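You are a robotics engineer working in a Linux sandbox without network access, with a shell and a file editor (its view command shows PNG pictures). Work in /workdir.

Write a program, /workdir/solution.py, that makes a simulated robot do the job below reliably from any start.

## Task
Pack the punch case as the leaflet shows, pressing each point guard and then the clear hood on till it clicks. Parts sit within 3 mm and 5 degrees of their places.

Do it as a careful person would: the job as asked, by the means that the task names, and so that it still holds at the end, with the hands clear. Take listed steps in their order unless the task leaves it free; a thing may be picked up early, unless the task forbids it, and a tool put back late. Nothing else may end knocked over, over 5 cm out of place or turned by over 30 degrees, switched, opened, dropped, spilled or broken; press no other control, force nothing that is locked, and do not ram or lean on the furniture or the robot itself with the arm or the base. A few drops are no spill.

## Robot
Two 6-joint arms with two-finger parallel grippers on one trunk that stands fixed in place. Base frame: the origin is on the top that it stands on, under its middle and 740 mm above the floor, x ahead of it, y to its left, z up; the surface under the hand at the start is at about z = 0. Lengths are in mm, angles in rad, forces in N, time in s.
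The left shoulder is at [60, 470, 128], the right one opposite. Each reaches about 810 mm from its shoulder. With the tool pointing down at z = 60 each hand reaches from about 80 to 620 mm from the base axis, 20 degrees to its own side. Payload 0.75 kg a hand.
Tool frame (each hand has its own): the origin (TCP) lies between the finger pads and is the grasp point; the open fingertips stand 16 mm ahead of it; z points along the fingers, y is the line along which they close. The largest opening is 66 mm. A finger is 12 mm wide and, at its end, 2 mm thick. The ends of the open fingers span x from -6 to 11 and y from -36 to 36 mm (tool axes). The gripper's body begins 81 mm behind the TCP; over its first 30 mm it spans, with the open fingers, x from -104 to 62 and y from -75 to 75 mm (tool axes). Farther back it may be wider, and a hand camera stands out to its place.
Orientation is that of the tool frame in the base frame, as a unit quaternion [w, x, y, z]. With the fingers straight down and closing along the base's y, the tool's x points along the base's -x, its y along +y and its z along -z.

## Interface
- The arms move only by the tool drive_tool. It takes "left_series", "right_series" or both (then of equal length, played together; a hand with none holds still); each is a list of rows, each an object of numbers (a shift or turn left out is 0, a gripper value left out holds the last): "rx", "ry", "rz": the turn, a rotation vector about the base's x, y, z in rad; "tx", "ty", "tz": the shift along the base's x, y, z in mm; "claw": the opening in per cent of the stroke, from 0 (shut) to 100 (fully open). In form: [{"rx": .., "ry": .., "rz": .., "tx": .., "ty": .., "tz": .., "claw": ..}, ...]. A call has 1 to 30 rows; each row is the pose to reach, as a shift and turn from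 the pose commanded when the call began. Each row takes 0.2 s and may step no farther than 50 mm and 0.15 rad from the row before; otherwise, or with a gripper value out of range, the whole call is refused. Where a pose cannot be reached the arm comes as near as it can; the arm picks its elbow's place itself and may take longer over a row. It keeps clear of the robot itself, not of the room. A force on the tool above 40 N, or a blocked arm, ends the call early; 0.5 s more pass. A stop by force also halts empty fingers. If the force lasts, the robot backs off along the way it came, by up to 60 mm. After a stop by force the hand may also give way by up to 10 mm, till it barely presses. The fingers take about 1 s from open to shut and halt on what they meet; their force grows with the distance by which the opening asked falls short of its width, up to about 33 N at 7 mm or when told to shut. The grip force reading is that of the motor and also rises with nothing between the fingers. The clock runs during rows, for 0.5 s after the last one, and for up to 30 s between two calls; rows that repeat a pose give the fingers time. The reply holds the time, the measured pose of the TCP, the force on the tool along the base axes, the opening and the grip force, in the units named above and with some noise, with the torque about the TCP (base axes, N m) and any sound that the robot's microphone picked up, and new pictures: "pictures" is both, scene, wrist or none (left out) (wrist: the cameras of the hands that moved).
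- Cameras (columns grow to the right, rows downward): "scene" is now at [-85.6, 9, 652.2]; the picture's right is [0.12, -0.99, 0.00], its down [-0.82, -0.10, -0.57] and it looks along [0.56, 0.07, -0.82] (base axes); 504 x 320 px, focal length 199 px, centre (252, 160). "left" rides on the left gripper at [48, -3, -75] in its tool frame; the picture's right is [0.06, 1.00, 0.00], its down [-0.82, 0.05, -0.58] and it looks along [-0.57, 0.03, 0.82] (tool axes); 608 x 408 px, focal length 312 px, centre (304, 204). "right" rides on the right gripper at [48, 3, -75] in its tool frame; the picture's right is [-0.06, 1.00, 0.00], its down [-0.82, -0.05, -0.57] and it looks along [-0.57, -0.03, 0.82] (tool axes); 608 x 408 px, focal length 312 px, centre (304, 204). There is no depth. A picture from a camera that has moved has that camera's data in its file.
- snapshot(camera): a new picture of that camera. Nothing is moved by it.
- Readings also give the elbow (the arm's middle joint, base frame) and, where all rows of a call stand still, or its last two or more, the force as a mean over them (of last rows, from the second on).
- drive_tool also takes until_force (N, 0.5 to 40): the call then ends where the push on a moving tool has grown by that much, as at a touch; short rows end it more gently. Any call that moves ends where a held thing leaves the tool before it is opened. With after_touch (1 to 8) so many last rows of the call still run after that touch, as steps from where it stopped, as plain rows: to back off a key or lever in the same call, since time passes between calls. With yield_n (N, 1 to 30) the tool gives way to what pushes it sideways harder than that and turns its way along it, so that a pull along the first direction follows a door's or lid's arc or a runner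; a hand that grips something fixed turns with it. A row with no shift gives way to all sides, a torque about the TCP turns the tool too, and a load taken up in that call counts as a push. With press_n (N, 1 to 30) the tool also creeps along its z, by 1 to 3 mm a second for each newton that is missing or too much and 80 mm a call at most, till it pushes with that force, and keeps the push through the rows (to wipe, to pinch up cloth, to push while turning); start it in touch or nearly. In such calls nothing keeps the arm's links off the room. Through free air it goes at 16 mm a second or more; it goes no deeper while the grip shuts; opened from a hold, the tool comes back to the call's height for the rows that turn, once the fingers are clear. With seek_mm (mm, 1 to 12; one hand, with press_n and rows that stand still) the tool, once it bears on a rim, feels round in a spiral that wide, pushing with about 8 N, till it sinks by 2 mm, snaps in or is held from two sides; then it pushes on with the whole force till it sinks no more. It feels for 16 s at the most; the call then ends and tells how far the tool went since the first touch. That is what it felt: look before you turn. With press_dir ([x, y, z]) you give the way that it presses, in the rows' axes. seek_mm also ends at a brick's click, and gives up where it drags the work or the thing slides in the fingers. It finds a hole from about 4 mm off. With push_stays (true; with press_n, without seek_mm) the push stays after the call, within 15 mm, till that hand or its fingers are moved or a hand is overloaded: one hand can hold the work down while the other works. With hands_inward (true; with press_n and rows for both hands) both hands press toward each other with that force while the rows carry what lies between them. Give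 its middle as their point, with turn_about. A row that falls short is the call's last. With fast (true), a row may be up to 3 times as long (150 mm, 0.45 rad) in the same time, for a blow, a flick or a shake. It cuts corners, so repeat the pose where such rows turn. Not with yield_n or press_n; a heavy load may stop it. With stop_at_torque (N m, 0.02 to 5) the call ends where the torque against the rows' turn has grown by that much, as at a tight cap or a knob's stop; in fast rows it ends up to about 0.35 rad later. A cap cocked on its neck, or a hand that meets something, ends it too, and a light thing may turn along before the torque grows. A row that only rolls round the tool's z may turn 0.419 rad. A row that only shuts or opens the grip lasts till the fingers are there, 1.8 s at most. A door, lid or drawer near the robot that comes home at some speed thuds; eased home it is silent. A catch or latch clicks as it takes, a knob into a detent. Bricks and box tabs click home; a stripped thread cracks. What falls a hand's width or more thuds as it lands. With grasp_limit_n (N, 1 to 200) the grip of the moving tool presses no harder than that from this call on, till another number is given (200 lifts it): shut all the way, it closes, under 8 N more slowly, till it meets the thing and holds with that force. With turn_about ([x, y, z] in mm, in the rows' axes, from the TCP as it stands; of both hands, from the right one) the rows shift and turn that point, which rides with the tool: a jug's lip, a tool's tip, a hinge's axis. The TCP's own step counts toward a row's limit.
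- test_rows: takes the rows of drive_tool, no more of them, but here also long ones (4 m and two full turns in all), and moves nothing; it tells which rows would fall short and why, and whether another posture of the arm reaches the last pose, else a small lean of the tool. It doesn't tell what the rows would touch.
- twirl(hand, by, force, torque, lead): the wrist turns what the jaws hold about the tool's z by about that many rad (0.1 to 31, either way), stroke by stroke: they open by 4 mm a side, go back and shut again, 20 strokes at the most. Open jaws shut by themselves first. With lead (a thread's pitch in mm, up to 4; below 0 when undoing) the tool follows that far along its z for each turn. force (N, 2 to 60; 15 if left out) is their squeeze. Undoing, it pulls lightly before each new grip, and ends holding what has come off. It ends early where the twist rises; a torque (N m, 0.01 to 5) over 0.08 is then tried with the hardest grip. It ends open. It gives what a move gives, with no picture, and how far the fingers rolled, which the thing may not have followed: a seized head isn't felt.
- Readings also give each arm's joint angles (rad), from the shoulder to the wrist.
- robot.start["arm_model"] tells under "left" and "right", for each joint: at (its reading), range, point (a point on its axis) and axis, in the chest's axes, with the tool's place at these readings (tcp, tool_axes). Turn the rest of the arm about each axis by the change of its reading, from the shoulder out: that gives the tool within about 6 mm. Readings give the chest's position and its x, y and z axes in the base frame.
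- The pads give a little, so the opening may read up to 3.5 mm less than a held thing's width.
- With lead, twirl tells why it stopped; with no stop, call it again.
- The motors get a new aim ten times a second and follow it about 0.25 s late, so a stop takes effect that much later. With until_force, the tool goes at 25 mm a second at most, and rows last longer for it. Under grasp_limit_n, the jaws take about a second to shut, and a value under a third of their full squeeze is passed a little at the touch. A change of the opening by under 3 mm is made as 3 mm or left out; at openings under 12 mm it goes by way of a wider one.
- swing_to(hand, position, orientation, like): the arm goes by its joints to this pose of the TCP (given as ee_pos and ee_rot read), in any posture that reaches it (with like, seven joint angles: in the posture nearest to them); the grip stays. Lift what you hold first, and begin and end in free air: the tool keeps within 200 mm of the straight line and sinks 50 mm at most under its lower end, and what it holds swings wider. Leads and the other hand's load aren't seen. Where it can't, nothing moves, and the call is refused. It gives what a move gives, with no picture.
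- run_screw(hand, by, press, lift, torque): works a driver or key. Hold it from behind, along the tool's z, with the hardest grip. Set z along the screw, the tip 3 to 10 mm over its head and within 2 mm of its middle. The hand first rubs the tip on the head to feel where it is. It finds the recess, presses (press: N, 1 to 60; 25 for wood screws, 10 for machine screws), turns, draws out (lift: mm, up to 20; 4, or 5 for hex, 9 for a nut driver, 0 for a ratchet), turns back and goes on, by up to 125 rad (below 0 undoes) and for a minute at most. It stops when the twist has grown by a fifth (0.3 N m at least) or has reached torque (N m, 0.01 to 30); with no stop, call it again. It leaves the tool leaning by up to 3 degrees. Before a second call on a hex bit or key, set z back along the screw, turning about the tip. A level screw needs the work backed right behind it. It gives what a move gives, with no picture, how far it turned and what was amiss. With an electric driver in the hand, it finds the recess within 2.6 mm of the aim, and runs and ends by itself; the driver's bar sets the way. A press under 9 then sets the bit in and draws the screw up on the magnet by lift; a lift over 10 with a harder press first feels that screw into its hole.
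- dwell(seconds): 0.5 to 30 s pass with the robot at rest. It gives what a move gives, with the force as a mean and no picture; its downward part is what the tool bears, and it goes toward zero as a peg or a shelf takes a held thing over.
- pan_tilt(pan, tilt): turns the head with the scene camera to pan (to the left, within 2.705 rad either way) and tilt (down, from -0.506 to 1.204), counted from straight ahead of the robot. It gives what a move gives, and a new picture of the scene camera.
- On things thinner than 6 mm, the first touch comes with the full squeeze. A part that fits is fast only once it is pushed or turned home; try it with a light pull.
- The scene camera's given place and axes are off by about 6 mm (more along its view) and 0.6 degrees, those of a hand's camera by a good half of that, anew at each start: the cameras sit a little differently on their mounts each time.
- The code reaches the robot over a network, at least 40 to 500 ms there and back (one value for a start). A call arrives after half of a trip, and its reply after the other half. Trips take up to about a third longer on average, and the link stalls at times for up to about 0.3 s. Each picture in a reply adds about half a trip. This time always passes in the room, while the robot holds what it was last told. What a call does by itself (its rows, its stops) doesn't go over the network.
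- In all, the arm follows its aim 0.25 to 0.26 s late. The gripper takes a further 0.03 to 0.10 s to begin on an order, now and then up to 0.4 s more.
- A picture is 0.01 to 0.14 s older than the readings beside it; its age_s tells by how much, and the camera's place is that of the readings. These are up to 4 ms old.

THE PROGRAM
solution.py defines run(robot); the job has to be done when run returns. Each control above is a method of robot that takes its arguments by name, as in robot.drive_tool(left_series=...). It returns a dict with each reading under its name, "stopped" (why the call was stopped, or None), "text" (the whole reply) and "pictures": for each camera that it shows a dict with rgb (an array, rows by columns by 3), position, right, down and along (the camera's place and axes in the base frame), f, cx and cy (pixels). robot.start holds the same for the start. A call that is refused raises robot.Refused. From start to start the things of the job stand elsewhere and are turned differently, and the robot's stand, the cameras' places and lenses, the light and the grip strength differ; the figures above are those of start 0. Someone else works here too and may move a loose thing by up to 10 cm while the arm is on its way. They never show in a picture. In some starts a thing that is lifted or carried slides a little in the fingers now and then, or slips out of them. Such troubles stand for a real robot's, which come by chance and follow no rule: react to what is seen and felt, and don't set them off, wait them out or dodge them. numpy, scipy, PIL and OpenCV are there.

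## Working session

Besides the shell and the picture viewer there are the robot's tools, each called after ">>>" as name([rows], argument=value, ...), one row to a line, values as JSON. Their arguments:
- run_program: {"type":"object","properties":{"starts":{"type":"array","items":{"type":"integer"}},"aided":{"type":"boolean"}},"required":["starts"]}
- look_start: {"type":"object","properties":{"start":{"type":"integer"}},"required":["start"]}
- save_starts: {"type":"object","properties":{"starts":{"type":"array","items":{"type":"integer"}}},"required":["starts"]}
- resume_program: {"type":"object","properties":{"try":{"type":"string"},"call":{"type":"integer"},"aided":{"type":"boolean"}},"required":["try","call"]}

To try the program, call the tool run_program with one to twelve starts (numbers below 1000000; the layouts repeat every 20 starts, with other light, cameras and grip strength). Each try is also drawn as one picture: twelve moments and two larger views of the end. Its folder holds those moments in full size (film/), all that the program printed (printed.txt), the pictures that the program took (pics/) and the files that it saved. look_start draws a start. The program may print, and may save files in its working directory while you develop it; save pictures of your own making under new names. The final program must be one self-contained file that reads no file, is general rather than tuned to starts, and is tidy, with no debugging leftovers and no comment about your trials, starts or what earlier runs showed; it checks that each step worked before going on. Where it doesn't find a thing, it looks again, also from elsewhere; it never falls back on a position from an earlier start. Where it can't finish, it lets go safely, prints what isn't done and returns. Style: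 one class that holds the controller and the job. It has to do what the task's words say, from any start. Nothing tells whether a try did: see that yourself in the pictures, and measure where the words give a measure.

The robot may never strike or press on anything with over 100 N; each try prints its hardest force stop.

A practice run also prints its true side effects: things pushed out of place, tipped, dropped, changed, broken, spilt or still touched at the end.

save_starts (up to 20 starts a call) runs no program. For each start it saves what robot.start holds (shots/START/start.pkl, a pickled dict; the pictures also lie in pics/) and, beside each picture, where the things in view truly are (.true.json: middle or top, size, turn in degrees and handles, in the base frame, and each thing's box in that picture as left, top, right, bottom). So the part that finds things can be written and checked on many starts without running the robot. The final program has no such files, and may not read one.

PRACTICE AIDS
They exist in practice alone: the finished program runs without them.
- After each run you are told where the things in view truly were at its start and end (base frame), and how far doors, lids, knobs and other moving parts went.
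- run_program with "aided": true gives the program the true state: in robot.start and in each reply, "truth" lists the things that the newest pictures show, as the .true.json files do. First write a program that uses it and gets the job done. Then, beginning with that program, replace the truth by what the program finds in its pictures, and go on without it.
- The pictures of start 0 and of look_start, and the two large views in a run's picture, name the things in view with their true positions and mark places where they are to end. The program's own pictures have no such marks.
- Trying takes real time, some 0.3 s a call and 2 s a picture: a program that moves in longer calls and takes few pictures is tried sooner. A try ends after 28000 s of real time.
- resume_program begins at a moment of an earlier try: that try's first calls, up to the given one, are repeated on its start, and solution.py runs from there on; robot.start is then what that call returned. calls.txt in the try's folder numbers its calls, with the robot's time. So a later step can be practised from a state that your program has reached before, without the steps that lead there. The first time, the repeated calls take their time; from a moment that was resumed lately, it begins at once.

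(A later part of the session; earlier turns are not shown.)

>>> run_program(starts=[93,95,97,100,104,105,107,109,114,115,116,119])

```text
start 93: the program ran to its end; ended at 2410 s after 672 calls; force stops 0; side effects: none; picture: runs/040_start93/film.png
truly, at the start (base frame, mm): small order punch middle [164.0, 167.0, 48.0], turned -90.0 degrees; small order punch middle [216.0, 215.0, 48.0], turned -90.0 degrees; medium order punch middle [164.0, 263.0, 48.0], turned -90.0 degrees; medium order punch middle [216.0, 167.0, 48.0], turned -90.0 degrees; large order punch middle [269.0, 210.0, 47.0], turned 3.0 degrees; large order punch middle [243.0, 311.0, 35.0], turned -71.0 degrees; silica gel canister middle [180.0, -132.0, 36.0], turned 157.0 degrees; red point guard middle [100.0, -115.0, 19.0], turned 115.0 degrees; yellow point guard middle [121.0, -85.0, 20.0], turned 169.0 degrees; yellow point guard middle [258.0, -164.0, 20.0], turned -166.0 degrees; green point guard middle [254.0, -256.0, 24.0], turned -82.0 degrees; green point guard middle [353.0, -103.0, 12.0], turned 94.0 degrees; clear case hood middle [295.0, 10.0, 53.0], turned -90.0 degrees; punch case leaflet middle [476.0, 13.0, 133.0], turned -90.0 degrees; case foot middle [190.0, 10.0, 27.0], turned -90.0 degrees; punch case board middle [210.0, 10.0, 11.0], turned -90.0 degrees
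truly, at the end (base frame, mm): small order punch middle [190.0, 97.0, 55.0], turned -80.0 degrees; small order punch middle [190.0, 68.0, 55.0], turned -58.0 degrees; medium order punch middle [190.0, 9.0, 55.0], turned -101.0 degrees; medium order punch middle [190.0, 39.0, 55.0], turned -102.0 degrees; large order punch middle [190.0, -20.0, 55.0], turned -16.0 degrees; silica gel canister middle [190.0, -77.0, 44.0], turned 164.0 degrees; red point guard middle [190.0, 68.0, 83.0], turned 103.0 degrees; red point guard middle [190.0, 97.0, 83.0], turned 134.0 degrees; yellow point guard middle [190.0, 39.0, 83.0], turned -81.0 degrees; yellow point guard middle [190.0, 9.0, 83.0], turned -94.0 degrees; green point guard middle [190.0, -20.0, 83.0], turned -64.0 degrees; green point guard middle [190.0, -49.0, 83.0], turned -4.0 degrees; clear case hood middle [190.0, 10.0, 60.0], turned -90.0 degrees; cloth middle [126.0, -670.0, 21.0], its own corners [[36.0, -755.0, 10.0], [36.0, -649.0, 7.0], [204.0, -665.0, 1.0], [138.0, -773.0, 6.0]], 23% lying open
the case is packed

start 95: the program ran to its end; ended at 2636 s after 749 calls; force stops 0; side effects: none; picture: runs/040_start95/film.png
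truly, at the start (base frame, mm): small order punch middle [314.0, 167.0, 48.0], turned -90.0 degrees; small order punch middle [366.0, 215.0, 48.0], turned -90.0 degrees; medium order punch middle [314.0, 263.0, 48.0], turned -90.0 degrees; medium order punch middle [366.0, 167.0, 48.0], turned -90.0 degrees; large order punch middle [314.0, 215.0, 48.0], turned -90.0 degrees; large order punch middle [402.0, 250.0, 47.0], turned 21.0 degrees; silica gel canister middle [501.0, -199.0, 24.0], turned -68.0 degrees; red point guard middle [289.0, 72.0, 19.0], turned 115.0 degrees; red point guard middle [233.0, -276.0, 19.0], turned 107.0 degrees; yellow point guard middle [266.0, 34.0, 20.0], turned 132.0 degrees; yellow point guard middle [461.0, -208.0, 20.0], turned 134.0 degrees; green point guard middle [406.0, -321.0, 12.0], turned 147.0 degrees; green point guard middle [391.0, -172.0, 24.0], turned -172.0 degrees; clear case hood middle [462.0, -49.0, 38.0], turned 80.0 degrees; case foot middle [340.0, 10.0, 27.0], turned -90.0 degrees; punch case board middle [360.0, 10.0, 11.0], turned -90.0 degrees
truly, at the end (base frame, mm): small order punch middle [340.0, 68.0, 55.0], turned -70.0 degrees; small order punch middle [340.0, 98.0, 55.0], turned -39.0 degrees; medium order punch middle [340.0, 10.0, 55.0], turned -122.0 degrees; medium order punch middle [340.0, 40.0, 55.0], turned -98.0 degrees; silica gel canister middle [340.0, -76.0, 44.0], turned -133.0 degrees; red point guard middle [340.0, 68.0, 83.0], turned 100.0 degrees; red point guard middle [340.0, 98.0, 83.0], turned 18.0 degrees; yellow point guard middle [340.0, 40.0, 83.0], turned 101.0 degrees; yellow point guard middle [340.0, 10.0, 83.0], turned -96.0 degrees; green point guard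 middle [340.0, -47.0, 83.0], turned -129.0 degrees; green point guard middle [339.0, -18.0, 83.0], turned -152.0 degrees; clear case hood middle [340.0, 11.0, 60.0], turned 90.0 degrees; cloth middle [276.0, -670.0, 21.0], its own corners [[186.0, -755.0, 10.0], [186.0, -649.0, 7.0], [354.0, -665.0, 1.0], [288.0, -773.0, 6.0]], 23% lying open
setback: the red guard is not where it was
the case is packed

start 97: the program ran to its end; ended at 2317 s after 625 calls; force stops 1, the hardest at 40 N; side effects: none; picture: runs/040_start97/film.png
truly, at the start (base frame, mm): small order punch middle [264.0, 117.0, 48.0], turned -90.0 degrees; small order punch middle [316.0, 165.0, 48.0], turned -90.0 degrees; medium order punch middle [264.0, 213.0, 48.0], turned -90.0 degrees; medium order punch middle [316.0, 117.0, 48.0], turned -90.0 degrees; large order punch middle [264.0, 165.0, 48.0], turned -90.0 degrees; large order punch middle [384.0, 235.0, 47.0], turned 93.0 degrees; silica gel canister middle [407.0, -246.0, 36.0], turned -176.0 degrees; red point guard middle [149.0, -263.0, 7.0], turned 79.0 degrees; red point guard middle [195.0, -65.0, 19.0], turned -87.0 degrees; yellow point guard middle [182.0, -185.0, 20.0], turned -150.0 degrees; yellow point guard middle [332.0, -250.0, 20.0], turned -105.0 degrees; green point guard middle [348.0, -317.0, 24.0], turned -88.0 degrees; green point guard middle [452.0, -191.0, 12.0], turned 161.0 degrees; clear case hood middle [414.0, 36.0, 38.0], turned 94.0 degrees; case foot middle [290.0, -40.0, 27.0], turned -90.0 degrees; punch case board middle [310.0, -40.0, 11.0], turned -90.0 degrees
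truly, at the end (base frame, mm): small order punch middle [290.0, 47.0, 55.0], turned -71.0 degrees; small order punch middle [290.0, 17.0, 55.0], turned -70.0 degrees; medium order punch middle [290.0, -40.0, 55.0], turned -108.0 degrees; medium order punch middle [290.0, -11.0, 55.0], turned -108.0 degrees; large order punch middle [289.0, -69.0, 55.0], turned 13.0 degrees; silica gel canister middle [290.0, -128.0, 44.0], turned -122.0 degrees; red point guard middle [290.0, 17.0, 83.0], turned -176.0 degrees; red point guard middle [290.0, 47.0, 83.0], turned -166.0 degrees; yellow point guard middle [290.0, -40.0, 83.0], turned -96.0 degrees; yellow point guard middle [290.0, -11.0, 83.0], turned -102.0 degrees; green point guard middle [289.0, -69.0, 83.0], turned -49.0 degrees; green point guard middle [289.0, -98.0, 83.0], turned -126.0 degrees; clear case hood middle [290.0, -40.0, 60.0], turned -90.0 degrees; cloth middle [226.0, -720.0, 21.0], its own corners [[136.0, -805.0, 10.0], [136.0, -699.0, 7.0], [304.0, -715.0, 1.0], [238.0, -823.0, 6.0]], 23% lying open
setback: stopped in row 7 (left hand): the force on the tool passed its limit at 40 N (the readings are from after the stop); the commanded pose is now the measured one
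the case is packed

start 100: the program ran to its end; ended at 2092 s after 606 calls; force stops 0; side effects: none; picture: runs/040_start100/film.png
truly, at the start (base frame, mm): small order punch middle [264.0, 167.0, 48.0], turned -90.0 degrees; small order punch middle [316.0, 215.0, 48.0], turned -90.0 degrees; medium order punch middle [264.0, 263.0, 48.0], turned -90.0 degrees; medium order punch middle [316.0, 167.0, 48.0], turned -90.0 degrees; large order punch middle [407.0, 166.0, 47.0], turned 115.0 degrees; large order punch middle [393.0, 242.0, 47.0], turned -75.0 degrees; silica gel canister middle [463.0, -103.0, 20.0], turned -157.0 degrees; red point guard middle [192.0, 88.0, 19.0], turned -177.0 degrees; red point guard middle [154.0, -38.0, 7.0], turned 150.0 degrees; yellow point guard middle [162.0, -142.0, 8.0], turned -9.0 degrees; yellow point guard middle [398.0, -166.0, 20.0], turned -96.0 degrees; green point guard middle [324.0, -263.0, 24.0], turned -16.0 degrees; green point guard middle [328.0, -179.0, 24.0], turned 23.0 degrees; clear case hood middle [395.0, 10.0, 53.0], turned -90.0 degrees; case foot middle [290.0, 10.0, 27.0], turned -90.0 degrees; punch case board middle [310.0, 10.0, 11.0], turned -90.0 degrees
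truly, at the end (base frame, mm): small order punch middle [290.0, 98.0, 55.0], turned -118.0 degrees; small order punch middle [290.0, 68.0, 55.0], turned -71.0 degrees; medium order punch middle [290.0, 10.0, 55.0], turned -122.0 degrees; medium order punch middle [290.0, 40.0, 55.0], turned -106.0 degrees; large order punch middle [290.0, -19.0, 55.0], turned 88.0 degrees; silica gel canister middle [290.0, -76.0, 44.0], turned -48.0 degrees; red point guard middle [290.0, 98.0, 83.0], turned 162.0 degrees; red point guard middle [290.0, 68.0, 83.0], turned 34.0 degrees; yellow point guard middle [290.0, 10.0, 83.0], turned -82.0 degrees; yellow point guard middle [290.0, 40.0, 83.0], turned 167.0 degrees; green point guard middle [290.0, -19.0, 83.0], turned -16.0 degrees; green point guard middle [290.0, -48.0, 83.0], turned 43.0 degrees; clear case hood middle [290.0, 10.0, 60.0], turned -90.0 degrees; cloth middle [226.0, -670.0, 21.0], its own corners [[136.0, -755.0, 10.0], [136.0, -649.0, 7.0], [304.0, -665.0, 1.0], [238.0, -773.0, 6.0]], 23% lying open
the case is packed

start 104: the program ran to its end; ended at 2444 s after 676 calls; force stops 0; side effects: none; picture: runs/040_start104/film.png
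truly, at the start (base frame, mm): small order punch middle [164.0, 167.0, 48.0], turned -90.0 degrees; small order punch middle [216.0, 215.0, 48.0], turned -90.0 degrees; medium order punch middle [164.0, 263.0, 48.0], turned -90.0 degrees; medium order punch middle [216.0, 167.0, 48.0], turned -90.0 degrees; large order punch middle [353.0, 141.0, 35.0], turned 158.0 degrees; large order punch middle [250.0, 269.0, 47.0], turned 111.0 degrees; silica gel canister middle [224.0, -188.0, 36.0], turned 58.0 degrees; red point guard middle [52.0, -116.0, 7.0], turned 93.0 degrees; red point guard middle [91.0, -45.0, 19.0], turned -10.0 degrees; yellow point guard middle [98.0, -200.0, 20.0], turned -108.0 degrees; yellow point guard middle [265.0, -155.0, 20.0], turned -12.0 degrees; green point guard middle [329.0, -227.0, 24.0], turned 81.0 degrees; green point guard middle [171.0, -203.0, 24.0], turned 95.0 degrees; clear case hood middle [295.0, 10.0, 53.0], turned -90.0 degrees; punch case leaflet middle [475.0, 10.0, 133.0], turned -90.0 degrees; case foot middle [190.0, 10.0, 27.0], turned -90.0 degrees
truly, at the end (base frame, mm): small order punch middle [190.0, 68.0, 55.0], turned -87.0 degrees; medium order punch middle [190.0, 10.0, 55.0], turned -111.0 degrees; medium order punch middle [190.0, 39.0, 55.0], turned -102.0 degrees; large order punch middle [190.0, -48.0, 55.0], turned -136.0 degrees; large order punch middle [190.0, -19.0, 55.0], turned 82.0 degrees; silica gel canister middle [190.0, -77.0, 44.0], turned 84.0 degrees; red point guard middle [190.0, 68.0, 83.0], turned -111.0 degrees; red point guard middle [190.0, 97.0, 83.0], turned 67.0 degrees; yellow point guard middle [190.0, 39.0, 83.0], turned 79.0 degrees; yellow point guard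 middle [190.0, 10.0, 83.0], turned -96.0 degrees; green point guard middle [190.0, -19.0, 83.0], turned 110.0 degrees; green point guard middle [190.0, -48.0, 83.0], turned 125.0 degrees; clear case hood middle [190.0, 10.0, 60.0], turned -90.0 degrees; cloth middle [126.0, -670.0, 21.0], its own corners [[36.0, -755.0, 10.0], [36.0, -649.0, 7.0], [204.0, -665.0, 1.0], [138.0, -773.0, 6.0]], 23% lying open
the case is packed

start 105: the program ran to its end; ended at 2429 s after 713 calls; force stops 0; side effects: none; picture: runs/040_start105/film.png
truly, at the start (base frame, mm): small order punch middle [264.0, 167.0, 48.0], turned -90.0 degrees; small order punch middle [316.0, 215.0, 48.0], turned -90.0 degrees; medium order punch middle [264.0, 263.0, 48.0], turned -90.0 degrees; medium order punch middle [316.0, 167.0, 48.0], turned -90.0 degrees; large order punch middle [264.0, 215.0, 48.0], turned -90.0 degrees; large order punch middle [272.0, 345.0, 10.0], turned 178.0 degrees; silica gel canister middle [463.0, -195.0, 20.0], turned 23.0 degrees; red point guard middle [229.0, -104.0, 19.0], turned 65.0 degrees; red point guard middle [210.0, 100.0, 19.0], turned 81.0 degrees; yellow point guard middle [154.0, -39.0, 8.0], turned -37.0 degrees; yellow point guard middle [323.0, -184.0, 20.0], turned 164.0 degrees; green point guard middle [337.0, -298.0, 10.0], turned 174.0 degrees; green point guard middle [280.0, -212.0, 24.0], turned -17.0 degrees; clear case hood middle [412.0, 34.0, 38.0], turned 94.0 degrees; case foot middle [290.0, 10.0, 27.0], turned -90.0 degrees; punch case board middle [310.0, 10.0, 11.0], turned -90.0 degrees
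truly, at the end (base frame, mm): small order punch middle [290.0, 68.0, 55.0], turned -71.0 degrees; small order punch middle [290.0, 97.0, 55.0], turned -58.0 degrees; medium order punch middle [290.0, 10.0, 55.0], turned -108.0 degrees; medium order punch middle [290.0, 39.0, 55.0], turned -100.0 degrees; large order punch middle [290.0, -19.0, 55.0], turned -109.0 degrees; large order punch middle [290.0, -48.0, 55.0], turned 36.0 degrees; silica gel canister middle [289.0, -77.0, 44.0], turned 125.0 degrees; red point guard middle [290.0, 68.0, 83.0], turned -122.0 degrees; red point guard middle [290.0, 97.0, 83.0], turned 161.0 degrees; yellow point guard middle [290.0, 10.0, 83.0], turned -96.0 degrees; yellow point guard middle [290.0, 39.0, 83.0], turned -163.0 degrees; green point guard middle [290.0, -48.0, 83.0], turned -35.0 degrees; green point guard middle [290.0, -19.0, 83.0], turned -3.0 degrees; clear case hood middle [290.0, 10.0, 60.0], turned 90.0 degrees; cloth middle [226.0, -670.0, 21.0], its own corners [[136.0, -755.0, 10.0], [136.0, -649.0, 7.0], [304.0, -665.0, 1.0], [238.0, -773.0, 6.0]], 23% lying open
setback: the red guard is not where it was
the case is packed

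start 107: the program ran to its end; ended at 2868 s after 789 calls; force stops 0; side effects: none; picture: runs/040_start107/film.png
truly, at the start (base frame, mm): small order punch middle [264.0, 167.0, 48.0], turned -90.0 degrees; small order punch middle [316.0, 215.0, 48.0], turned -90.0 degrees; medium order punch middle [264.0, 263.0, 48.0], turned -90.0 degrees; medium order punch middle [316.0, 167.0, 48.0], turned -90.0 degrees; large order punch middle [352.0, 213.0, 47.0], turned 127.0 degrees; large order punch middle [317.0, 346.0, 10.0], turned -179.0 degrees; silica gel canister middle [424.0, -63.0, 36.0], turned -109.0 degrees; red point guard middle [155.0, 54.0, 7.0], turned -165.0 degrees; red point guard middle [186.0, -258.0, 19.0], turned 120.0 degrees; yellow point guard middle [237.0, -183.0, 20.0], turned -150.0 degrees; yellow point guard middle [469.0, -113.0, 8.0], turned 8.0 degrees; green point guard middle [300.0, -250.0, 24.0], turned -90.0 degrees; green point guard middle [355.0, -52.0, 24.0], turned 43.0 degrees; clear case hood middle [423.0, 128.0, 38.0], turned -98.0 degrees; case foot middle [290.0, 10.0, 27.0], turned -90.0 degrees; punch case board middle [310.0, 10.0, 11.0], turned -90.0 degrees
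truly, at the end (base frame, mm): small order punch middle [289.0, 97.0, 55.0], turned -120.0 degrees; small order punch middle [289.0, 68.0, 55.0], turned -127.0 degrees; medium order punch middle [289.0, 10.0, 55.0], turned -112.0 degrees; medium order punch middle [289.0, 39.0, 55.0], turned -99.0 degrees; large order punch middle [289.0, -19.0, 55.0], turned 98.0 degrees; silica gel canister middle [289.0, -77.0, 44.0], turned -85.0 degrees; red point guard middle [289.0, 68.0, 83.0], turned -156.0 degrees; red point guard middle [289.0, 97.0, 83.0], turned -159.0 degrees; yellow point guard middle [289.0, 39.0, 83.0], turned -64.0 degrees; yellow point guard middle [289.0, 10.0, 83.0], turned 161.0 degrees; green point guard middle [289.0, -19.0, 83.0], turned -88.0 degrees; green point guard middle [289.0, -48.0, 83.0], turned 82.0 degrees; clear case hood middle [289.0, 10.0, 60.0], turned -90.0 degrees; cloth middle [226.0, -670.0, 21.0], its own corners [[136.0, -755.0, 10.0], [136.0, -649.0, 7.0], [304.0, -665.0, 1.0], [238.0, -773.0, 6.0]], 23% lying open
setback: the large punch is not where it was
setback: no large punch is to be seen
setback: the large punch is not where it was
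the case is packed

start 109: the program ran to its end; ended at 2889 s after 787 calls; force stops 0; side effects: none; picture: runs/040_start109/film.png
truly, at the start (base frame, mm): small order punch middle [164.0, 167.0, 48.0], turned -90.0 degrees; small order punch middle [216.0, 215.0, 48.0], turned -90.0 degrees; medium order punch middle [164.0, 263.0, 48.0], turned -90.0 degrees; medium order punch middle [216.0, 167.0, 48.0], turned -90.0 degrees; large order punch middle [164.0, 215.0, 48.0], turned -90.0 degrees; large order punch middle [223.0, 292.0, 47.0], turned 135.0 degrees; silica gel canister middle [192.0, -202.0, 36.0], turned -122.0 degrees; red point guard middle [108.0, -156.0, 19.0], turned 75.0 degrees; red point guard middle [84.0, 38.0, 19.0], turned 85.0 degrees; yellow point guard middle [136.0, -19.0, 20.0], turned 7.0 degrees; yellow point guard middle [370.0, -125.0, 13.0], turned 23.0 degrees; green point guard middle [158.0, -148.0, 24.0], turned -15.0 degrees; green point guard middle [254.0, -125.0, 24.0], turned 70.0 degrees; clear case hood middle [279.0, 88.0, 38.0], turned -92.0 degrees; punch case leaflet middle [475.0, 10.0, 133.0], turned -90.0 degrees; case foot middle [190.0, 10.0, 27.0], turned -90.0 degrees
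truly, at the end (base frame, mm): small order punch middle [190.0, 97.0, 55.0], turned -71.0 degrees; small order punch middle [189.0, 68.0, 55.0], turned 120.0 degrees; medium order punch middle [190.0, 10.0, 55.0], turned -89.0 degrees; medium order punch middle [190.0, 40.0, 55.0], turned 20.0 degrees; large order punch middle [190.0, -19.0, 55.0], turned -100.0 degrees; large order punch middle [190.0, -48.0, 55.0], turned 105.0 degrees; silica gel canister middle [190.0, -77.0, 44.0], turned -111.0 degrees; red point guard middle [190.0, 97.0, 83.0], turned 115.0 degrees; red point guard middle [189.0, 68.0, 83.0], turned -127.0 degrees; yellow point guard middle [190.0, 40.0, 83.0], turned -70.0 degrees; yellow point guard middle [190.0, 10.0, 83.0], turned 91.0 degrees; green point guard middle [190.0, -48.0, 83.0], turned 24.0 degrees; green point guard middle [190.0, -19.0, 83.0], turned 77.0 degrees; clear case hood middle [190.0, 10.0, 60.0], turned -90.0 degrees; cloth middle [126.0, -670.0, 21.0], its own corners [[36.0, -755.0, 10.0], [36.0, -649.0, 7.0], [204.0, -665.0, 1.0], [138.0, -773.0, 6.0]], 23% lying open
setback: the red guard is not where it was
setback: stopped in row 11 (left hand): the held thing left the tool; the commanded pose is now the measured one
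the case is packed

start 114: the program ran to its end; ended at 2425 s after 676 calls; force stops 0; side effects: none; picture: runs/040_start114/film.png
truly, at the start (base frame, mm): small order punch middle [264.0, 167.0, 48.0], turned -90.0 degrees; small order punch middle [316.0, 215.0, 48.0], turned -90.0 degrees; medium order punch middle [264.0, 263.0, 48.0], turned -90.0 degrees; medium order punch middle [316.0, 167.0, 48.0], turned -90.0 degrees; large order punch middle [382.0, 164.0, 47.0], turned -118.0 degrees; large order punch middle [365.0, 342.0, 10.0], turned 2.0 degrees; silica gel canister middle [281.0, -136.0, 36.0], turned 113.0 degrees; red point guard middle [153.0, -253.0, 7.0], turned -179.0 degrees; red point guard middle [216.0, -48.0, 19.0], turned -164.0 degrees; yellow point guard middle [193.0, -93.0, 20.0], turned -140.0 degrees; yellow point guard middle [433.0, -195.0, 20.0], turned 134.0 degrees; green point guard middle [249.0, -248.0, 24.0], turned 89.0 degrees; green point guard middle [328.0, -184.0, 24.0], turned -118.0 degrees; clear case hood middle [395.0, -46.0, 38.0], turned -99.0 degrees; case foot middle [290.0, 10.0, 27.0], turned -90.0 degrees; punch case board middle [310.0, 10.0, 11.0], turned -90.0 degrees
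truly, at the end (base frame, mm): small order punch middle [290.0, 69.0, 55.0], turned -70.0 degrees; small order punch middle [290.0, 98.0, 55.0], turned -79.0 degrees; medium order punch middle [290.0, 10.0, 55.0], turned -109.0 degrees; medium order punch middle [290.0, 40.0, 55.0], turned -100.0 degrees; large order punch middle [290.0, -18.0, 55.0], turned -139.0 degrees; large order punch middle [290.0, -47.0, 55.0], turned 119.0 degrees; silica gel canister middle [289.0, -76.0, 44.0], turned 142.0 degrees; red point guard middle [290.0, 69.0, 83.0], turned -176.0 degrees; red point guard middle [290.0, 98.0, 83.0], turned 8.0 degrees; yellow point guard middle [290.0, 40.0, 83.0], turned -92.0 degrees; yellow point guard middle [290.0, 10.0, 83.0], turned -69.0 degrees; green point guard middle [290.0, -48.0, 83.0], turned 117.0 degrees; green point guard middle [290.0, -18.0, 83.0], turned -87.0 degrees; clear case hood middle [290.0, 11.0, 60.0], turned -90.0 degrees; cloth middle [226.0, -670.0, 21.0], its own corners [[136.0, -755.0, 10.0], [136.0, -649.0, 7.0], [304.0, -665.0, 1.0], [238.0, -773.0, 6.0]], 23% lying open
the case is packed

start 115: the program ran to its end; ended at 2226 s after 649 calls; force stops 0; side effects: none; picture: runs/040_start115/film.png
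truly, at the start (base frame, mm): small order punch middle [314.0, 167.0, 48.0], turned -90.0 degrees; small order punch middle [366.0, 215.0, 48.0], turned -90.0 degrees; medium order punch middle [314.0, 263.0, 48.0], turned -90.0 degrees; medium order punch middle [366.0, 167.0, 48.0], turned -90.0 degrees; large order punch middle [314.0, 215.0, 48.0], turned -90.0 degrees; large order punch middle [402.0, 250.0, 47.0], turned 21.0 degrees; silica gel canister middle [501.0, -199.0, 24.0], turned -68.0 degrees; red point guard middle [289.0, 72.0, 19.0], turned 115.0 degrees; red point guard middle [233.0, -276.0, 19.0], turned 107.0 degrees; yellow point guard middle [266.0, 34.0, 20.0], turned 132.0 degrees; yellow point guard middle [461.0, -208.0, 20.0], turned 134.0 degrees; green point guard middle [406.0, -321.0, 12.0], turned 147.0 degrees; green point guard middle [391.0, -172.0, 24.0], turned -172.0 degrees; clear case hood middle [462.0, -49.0, 38.0], turned 80.0 degrees; case foot middle [340.0, 10.0, 27.0], turned -90.0 degrees; punch case board middle [360.0, 10.0, 11.0], turned -90.0 degrees
truly, at the end (base frame, mm): small order punch middle [340.0, 98.0, 55.0], turned -62.0 degrees; small order punch middle [340.0, 68.0, 55.0], turned -49.0 degrees; medium order punch middle [340.0, 10.0, 55.0], turned -104.0 degrees; medium order punch middle [340.0, 39.0, 55.0], turned -111.0 degrees; large order punch middle [340.0, -18.0, 55.0], turned -109.0 degrees; silica gel canister middle [340.0, -76.0, 44.0], turned -132.0 degrees; red point guard middle [340.0, 98.0, 83.0], turned 159.0 degrees; red point guard middle [340.0, 68.0, 83.0], turned -100.0 degrees; yellow point guard middle [340.0, 39.0, 83.0], turned 119.0 degrees; yellow point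 guard middle [340.0, 10.0, 83.0], turned -109.0 degrees; green point guard middle [340.0, -48.0, 83.0], turned -117.0 degrees; green point guard middle [340.0, -18.0, 83.0], turned -153.0 degrees; clear case hood middle [340.0, 11.0, 60.0], turned 90.0 degrees; cloth middle [276.0, -670.0, 21.0], its own corners [[186.0, -755.0, 10.0], [186.0, -649.0, 7.0], [354.0, -665.0, 1.0], [288.0, -773.0, 6.0]], 23% lying open
the case is packed

start 116: the program ran to its end; ended at 2129 s after 658 calls; force stops 0; side effects: none; picture: runs/040_start116/film.png
truly, at the start (base frame, mm): small order punch middle [264.0, 117.0, 48.0], turned -90.0 degrees; small order punch middle [316.0, 165.0, 48.0], turned -90.0 degrees; medium order punch middle [264.0, 213.0, 48.0], turned -90.0 degrees; medium order punch middle [316.0, 117.0, 48.0], turned -90.0 degrees; large order punch middle [403.0, 106.0, 47.0], turned -119.0 degrees; large order punch middle [302.0, 244.0, 47.0], turned -100.0 degrees; silica gel canister middle [303.0, -207.0, 36.0], turned -80.0 degrees; red point guard middle [147.0, -103.0, 7.0], turned 71.0 degrees; red point guard middle [209.0, -105.0, 19.0], turned 166.0 degrees; yellow point guard middle [164.0, 15.0, 8.0], turned 150.0 degrees; yellow point guard middle [352.0, -250.0, 20.0], turned -112.0 degrees; green point guard middle [330.0, -302.0, 24.0], turned 146.0 degrees; green point guard middle [263.0, -205.0, 24.0], turned 57.0 degrees; clear case hood middle [395.0, -40.0, 53.0], turned -90.0 degrees; case foot middle [290.0, -40.0, 27.0], turned -90.0 degrees; punch case board middle [310.0, -40.0, 11.0], turned -90.0 degrees
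truly, at the end (base frame, mm): small order punch middle [289.0, 47.0, 55.0], turned -60.0 degrees; small order punch middle [290.0, 17.0, 55.0], turned -88.0 degrees; medium order punch middle [289.0, -41.0, 55.0], turned -146.0 degrees; medium order punch middle [290.0, -12.0, 55.0], turned -100.0 degrees; large order punch middle [290.0, -70.0, 55.0], turned -139.0 degrees; large order punch middle [290.0, -99.0, 55.0], turned -91.0 degrees; silica gel canister middle [290.0, -127.0, 44.0], turned -53.0 degrees; red point guard middle [290.0, 17.0, 83.0], turned 83.0 degrees; red point guard middle [289.0, 47.0, 83.0], turned 169.0 degrees; yellow point guard middle [289.0, -41.0, 83.0], turned -64.0 degrees; yellow point guard middle [290.0, -12.0, 83.0], turned -159.0 degrees; green point guard middle [290.0, -70.0, 83.0], turned -173.0 degrees; green point guard middle [290.0, -99.0, 83.0], turned 127.0 degrees; clear case hood middle [290.0, -40.0, 60.0], turned -90.0 degrees; cloth middle [226.0, -720.0, 21.0], its own corners [[136.0, -805.0, 10.0], [136.0, -699.0, 7.0], [304.0, -715.0, 1.0], [238.0, -823.0, 6.0]], 23% lying open
the case is packed

start 119: the program ran to its end; ended at 2783 s after 790 calls; force stops 0; side effects: none; picture: runs/040_start119/film.png
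truly, at the start (base frame, mm): small order punch middle [314.0, 117.0, 48.0], turned -90.0 degrees; small order punch middle [366.0, 165.0, 48.0], turned -90.0 degrees; medium order punch middle [314.0, 213.0, 48.0], turned -90.0 degrees; medium order punch middle [366.0, 117.0, 48.0], turned -90.0 degrees; large order punch middle [465.0, 172.0, 47.0], turned -42.0 degrees; large order punch middle [417.0, 239.0, 47.0], turned 129.0 degrees; silica gel canister middle [429.0, -164.0, 36.0], turned 131.0 degrees; red point guard middle [269.0, 114.0, 19.0], turned 60.0 degrees; red point guard middle [285.0, -45.0, 19.0], turned 30.0 degrees; yellow point guard middle [197.0, -309.0, 8.0], turned 15.0 degrees; yellow point guard middle [394.0, -105.0, 20.0], turned 37.0 degrees; green point guard middle [479.0, -283.0, 24.0], turned -48.0 degrees; green point guard middle [384.0, -178.0, 24.0], turned -5.0 degrees; clear case hood middle [476.0, 2.0, 38.0], turned -91.0 degrees; case foot middle [340.0, -40.0, 27.0], turned -90.0 degrees; punch case board middle [360.0, -40.0, 11.0], turned -90.0 degrees
truly, at the end (base frame, mm): small order punch middle [340.0, 47.0, 55.0], turned -107.0 degrees; small order punch middle [340.0, 17.0, 55.0], turned -125.0 degrees; medium order punch middle [340.0, -40.0, 55.0], turned -160.0 degrees; medium order punch middle [340.0, -11.0, 55.0], turned -109.0 degrees; large order punch middle [340.0, -98.0, 55.0], turned -173.0 degrees; large order punch middle [340.0, -69.0, 55.0], turned -69.0 degrees; silica gel canister middle [340.0, -127.0, 44.0], turned 169.0 degrees; red point guard middle [340.0, 47.0, 83.0], turned 139.0 degrees; red point guard middle [340.0, 17.0, 83.0], turned 104.0 degrees; yellow point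 guard middle [340.0, -11.0, 83.0], turned -178.0 degrees; yellow point guard middle [340.0, -40.0, 83.0], turned -78.0 degrees; green point guard middle [340.0, -98.0, 83.0], turned -9.0 degrees; green point guard middle [340.0, -69.0, 83.0], turned 36.0 degrees; clear case hood middle [340.0, -40.0, 60.0], turned -90.0 degrees; cloth middle [276.0, -720.0, 21.0], its own corners [[186.0, -805.0, 10.0], [186.0, -699.0, 7.0], [354.0, -715.0, 1.0], [288.0, -823.0, 6.0]], 23% lying open
setback: the red guard is not where it was
the case is packed
```

```bash
cd /workdir && ls && diff -rq src src_040; ls runs 2>/dev/null | tail -5
```

```text
__pycache__
build.sh
dev
pics
runs
shots
solution.py
src
src_030
src_033
src_034
src_036
src_039
src_040
start0
tr.sh
truth.txt
v
040_start116
040_start119
040_start93
040_start95
040_start97
```

```bash
cd /workdir && cat tr.sh && ./tr.sh 040_start97 0 9999 XXX | grep -B14 -A8 STOPPED | cut -c1-220
```

```text
#!/bin/bash
# tr.sh RUN FROM TO : trace lines between two call numbers, squeezed
awk -v a=$2 -v b=$3 '$1 ~ /^[0-9]+$/ && $1>=a && $1<=b' /workdir/runs/$1/trace.txt | grep -v -E "${4:- view }" | sed -e 's/  */ /g; s/\[ /[/g; s/ \]/]/g' | cut -c1-170
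473 view 137 right True (79, 88) off 0.06 deg [0.15 0.03 -0.12]
473 hood [124.17 76.8 36.46] [1. 0.08 0.] yaw 4.3 sup 1.23
475 view 138 left True (57, 60) off 0.01 deg [0.02 -0.01 0.]
476 view 139 left True (77, 77) off 0.02 deg [0.09 0. 0.05]
478 view 140 right True (28, 33) off 0.01 deg [-0.03 0. -0.04]
478 closed False -1.2482098763158103
478 SWING [0. 0. 30.5] [116. 40. 83. 0. 1. 0.5] {'roll': 22, 'lean': 35, 'skew': -20, 'twist': 90, 'tip': 0}
479 view 141 left True (76, 77) off 0.02 deg [0.02 -0.03 0.03]
480 view 142 right True (25, 36) off 0.01 deg [-0.02 -0.01 -0.06]
480 still hood True 2 0.62/115
483 settle 0.66 [0.73 -0.3 -0.14]
487 settle 0.65 [0.77 -0.1 -0.19]
488 both (0, 0) [93.76 74.49 36.44 0.08 0. -0.5] [86.73 181.18 37.07] [101.45 -33.26 36.64] gap 215.0 [-1.8, 0.4, -2.5] [-0.1, -0.7, 0.0]
489 both (0, 9.5) [93.76 74.49 36.44 0.08 0. -0.5] [86.69 181.03 36.58] [103.12 -32.84 36.68] gap 214.5 [-5.9, 12.8, -2.2] [2.4, -9.5, -3.0]
490 STOPPED stopped in row 7 (left hand): the force on the tool passed its limit at 40 N (the readings are from after the stop); the commanded pose is now the measured on
490 SETBACK setback: stopped in row 7 (left hand): the force on the tool passed its limit at 40 N (the readings are from after the stop); the commanded pose is now the me
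491 grip 77.0 -> 66.0 0.1
493 grip 77.0 -> 66.0 0.0
500 view 143 left True (162, 164) off 0.01 deg [-0. 0. -0.04]
501 view 144 left True (158, 163) off 0.05 deg [0.08 -0.08 0.06]
503 view 145 left True (164, 171) off 0.01 deg [0.06 -0. 0.02]
504 view 146 left True (160, 160) off 0.02 deg [0. 0.05 -0.]
505 view 147 left True (84, 84) off 0.01 deg [0.03 0.02 -0.03]
```

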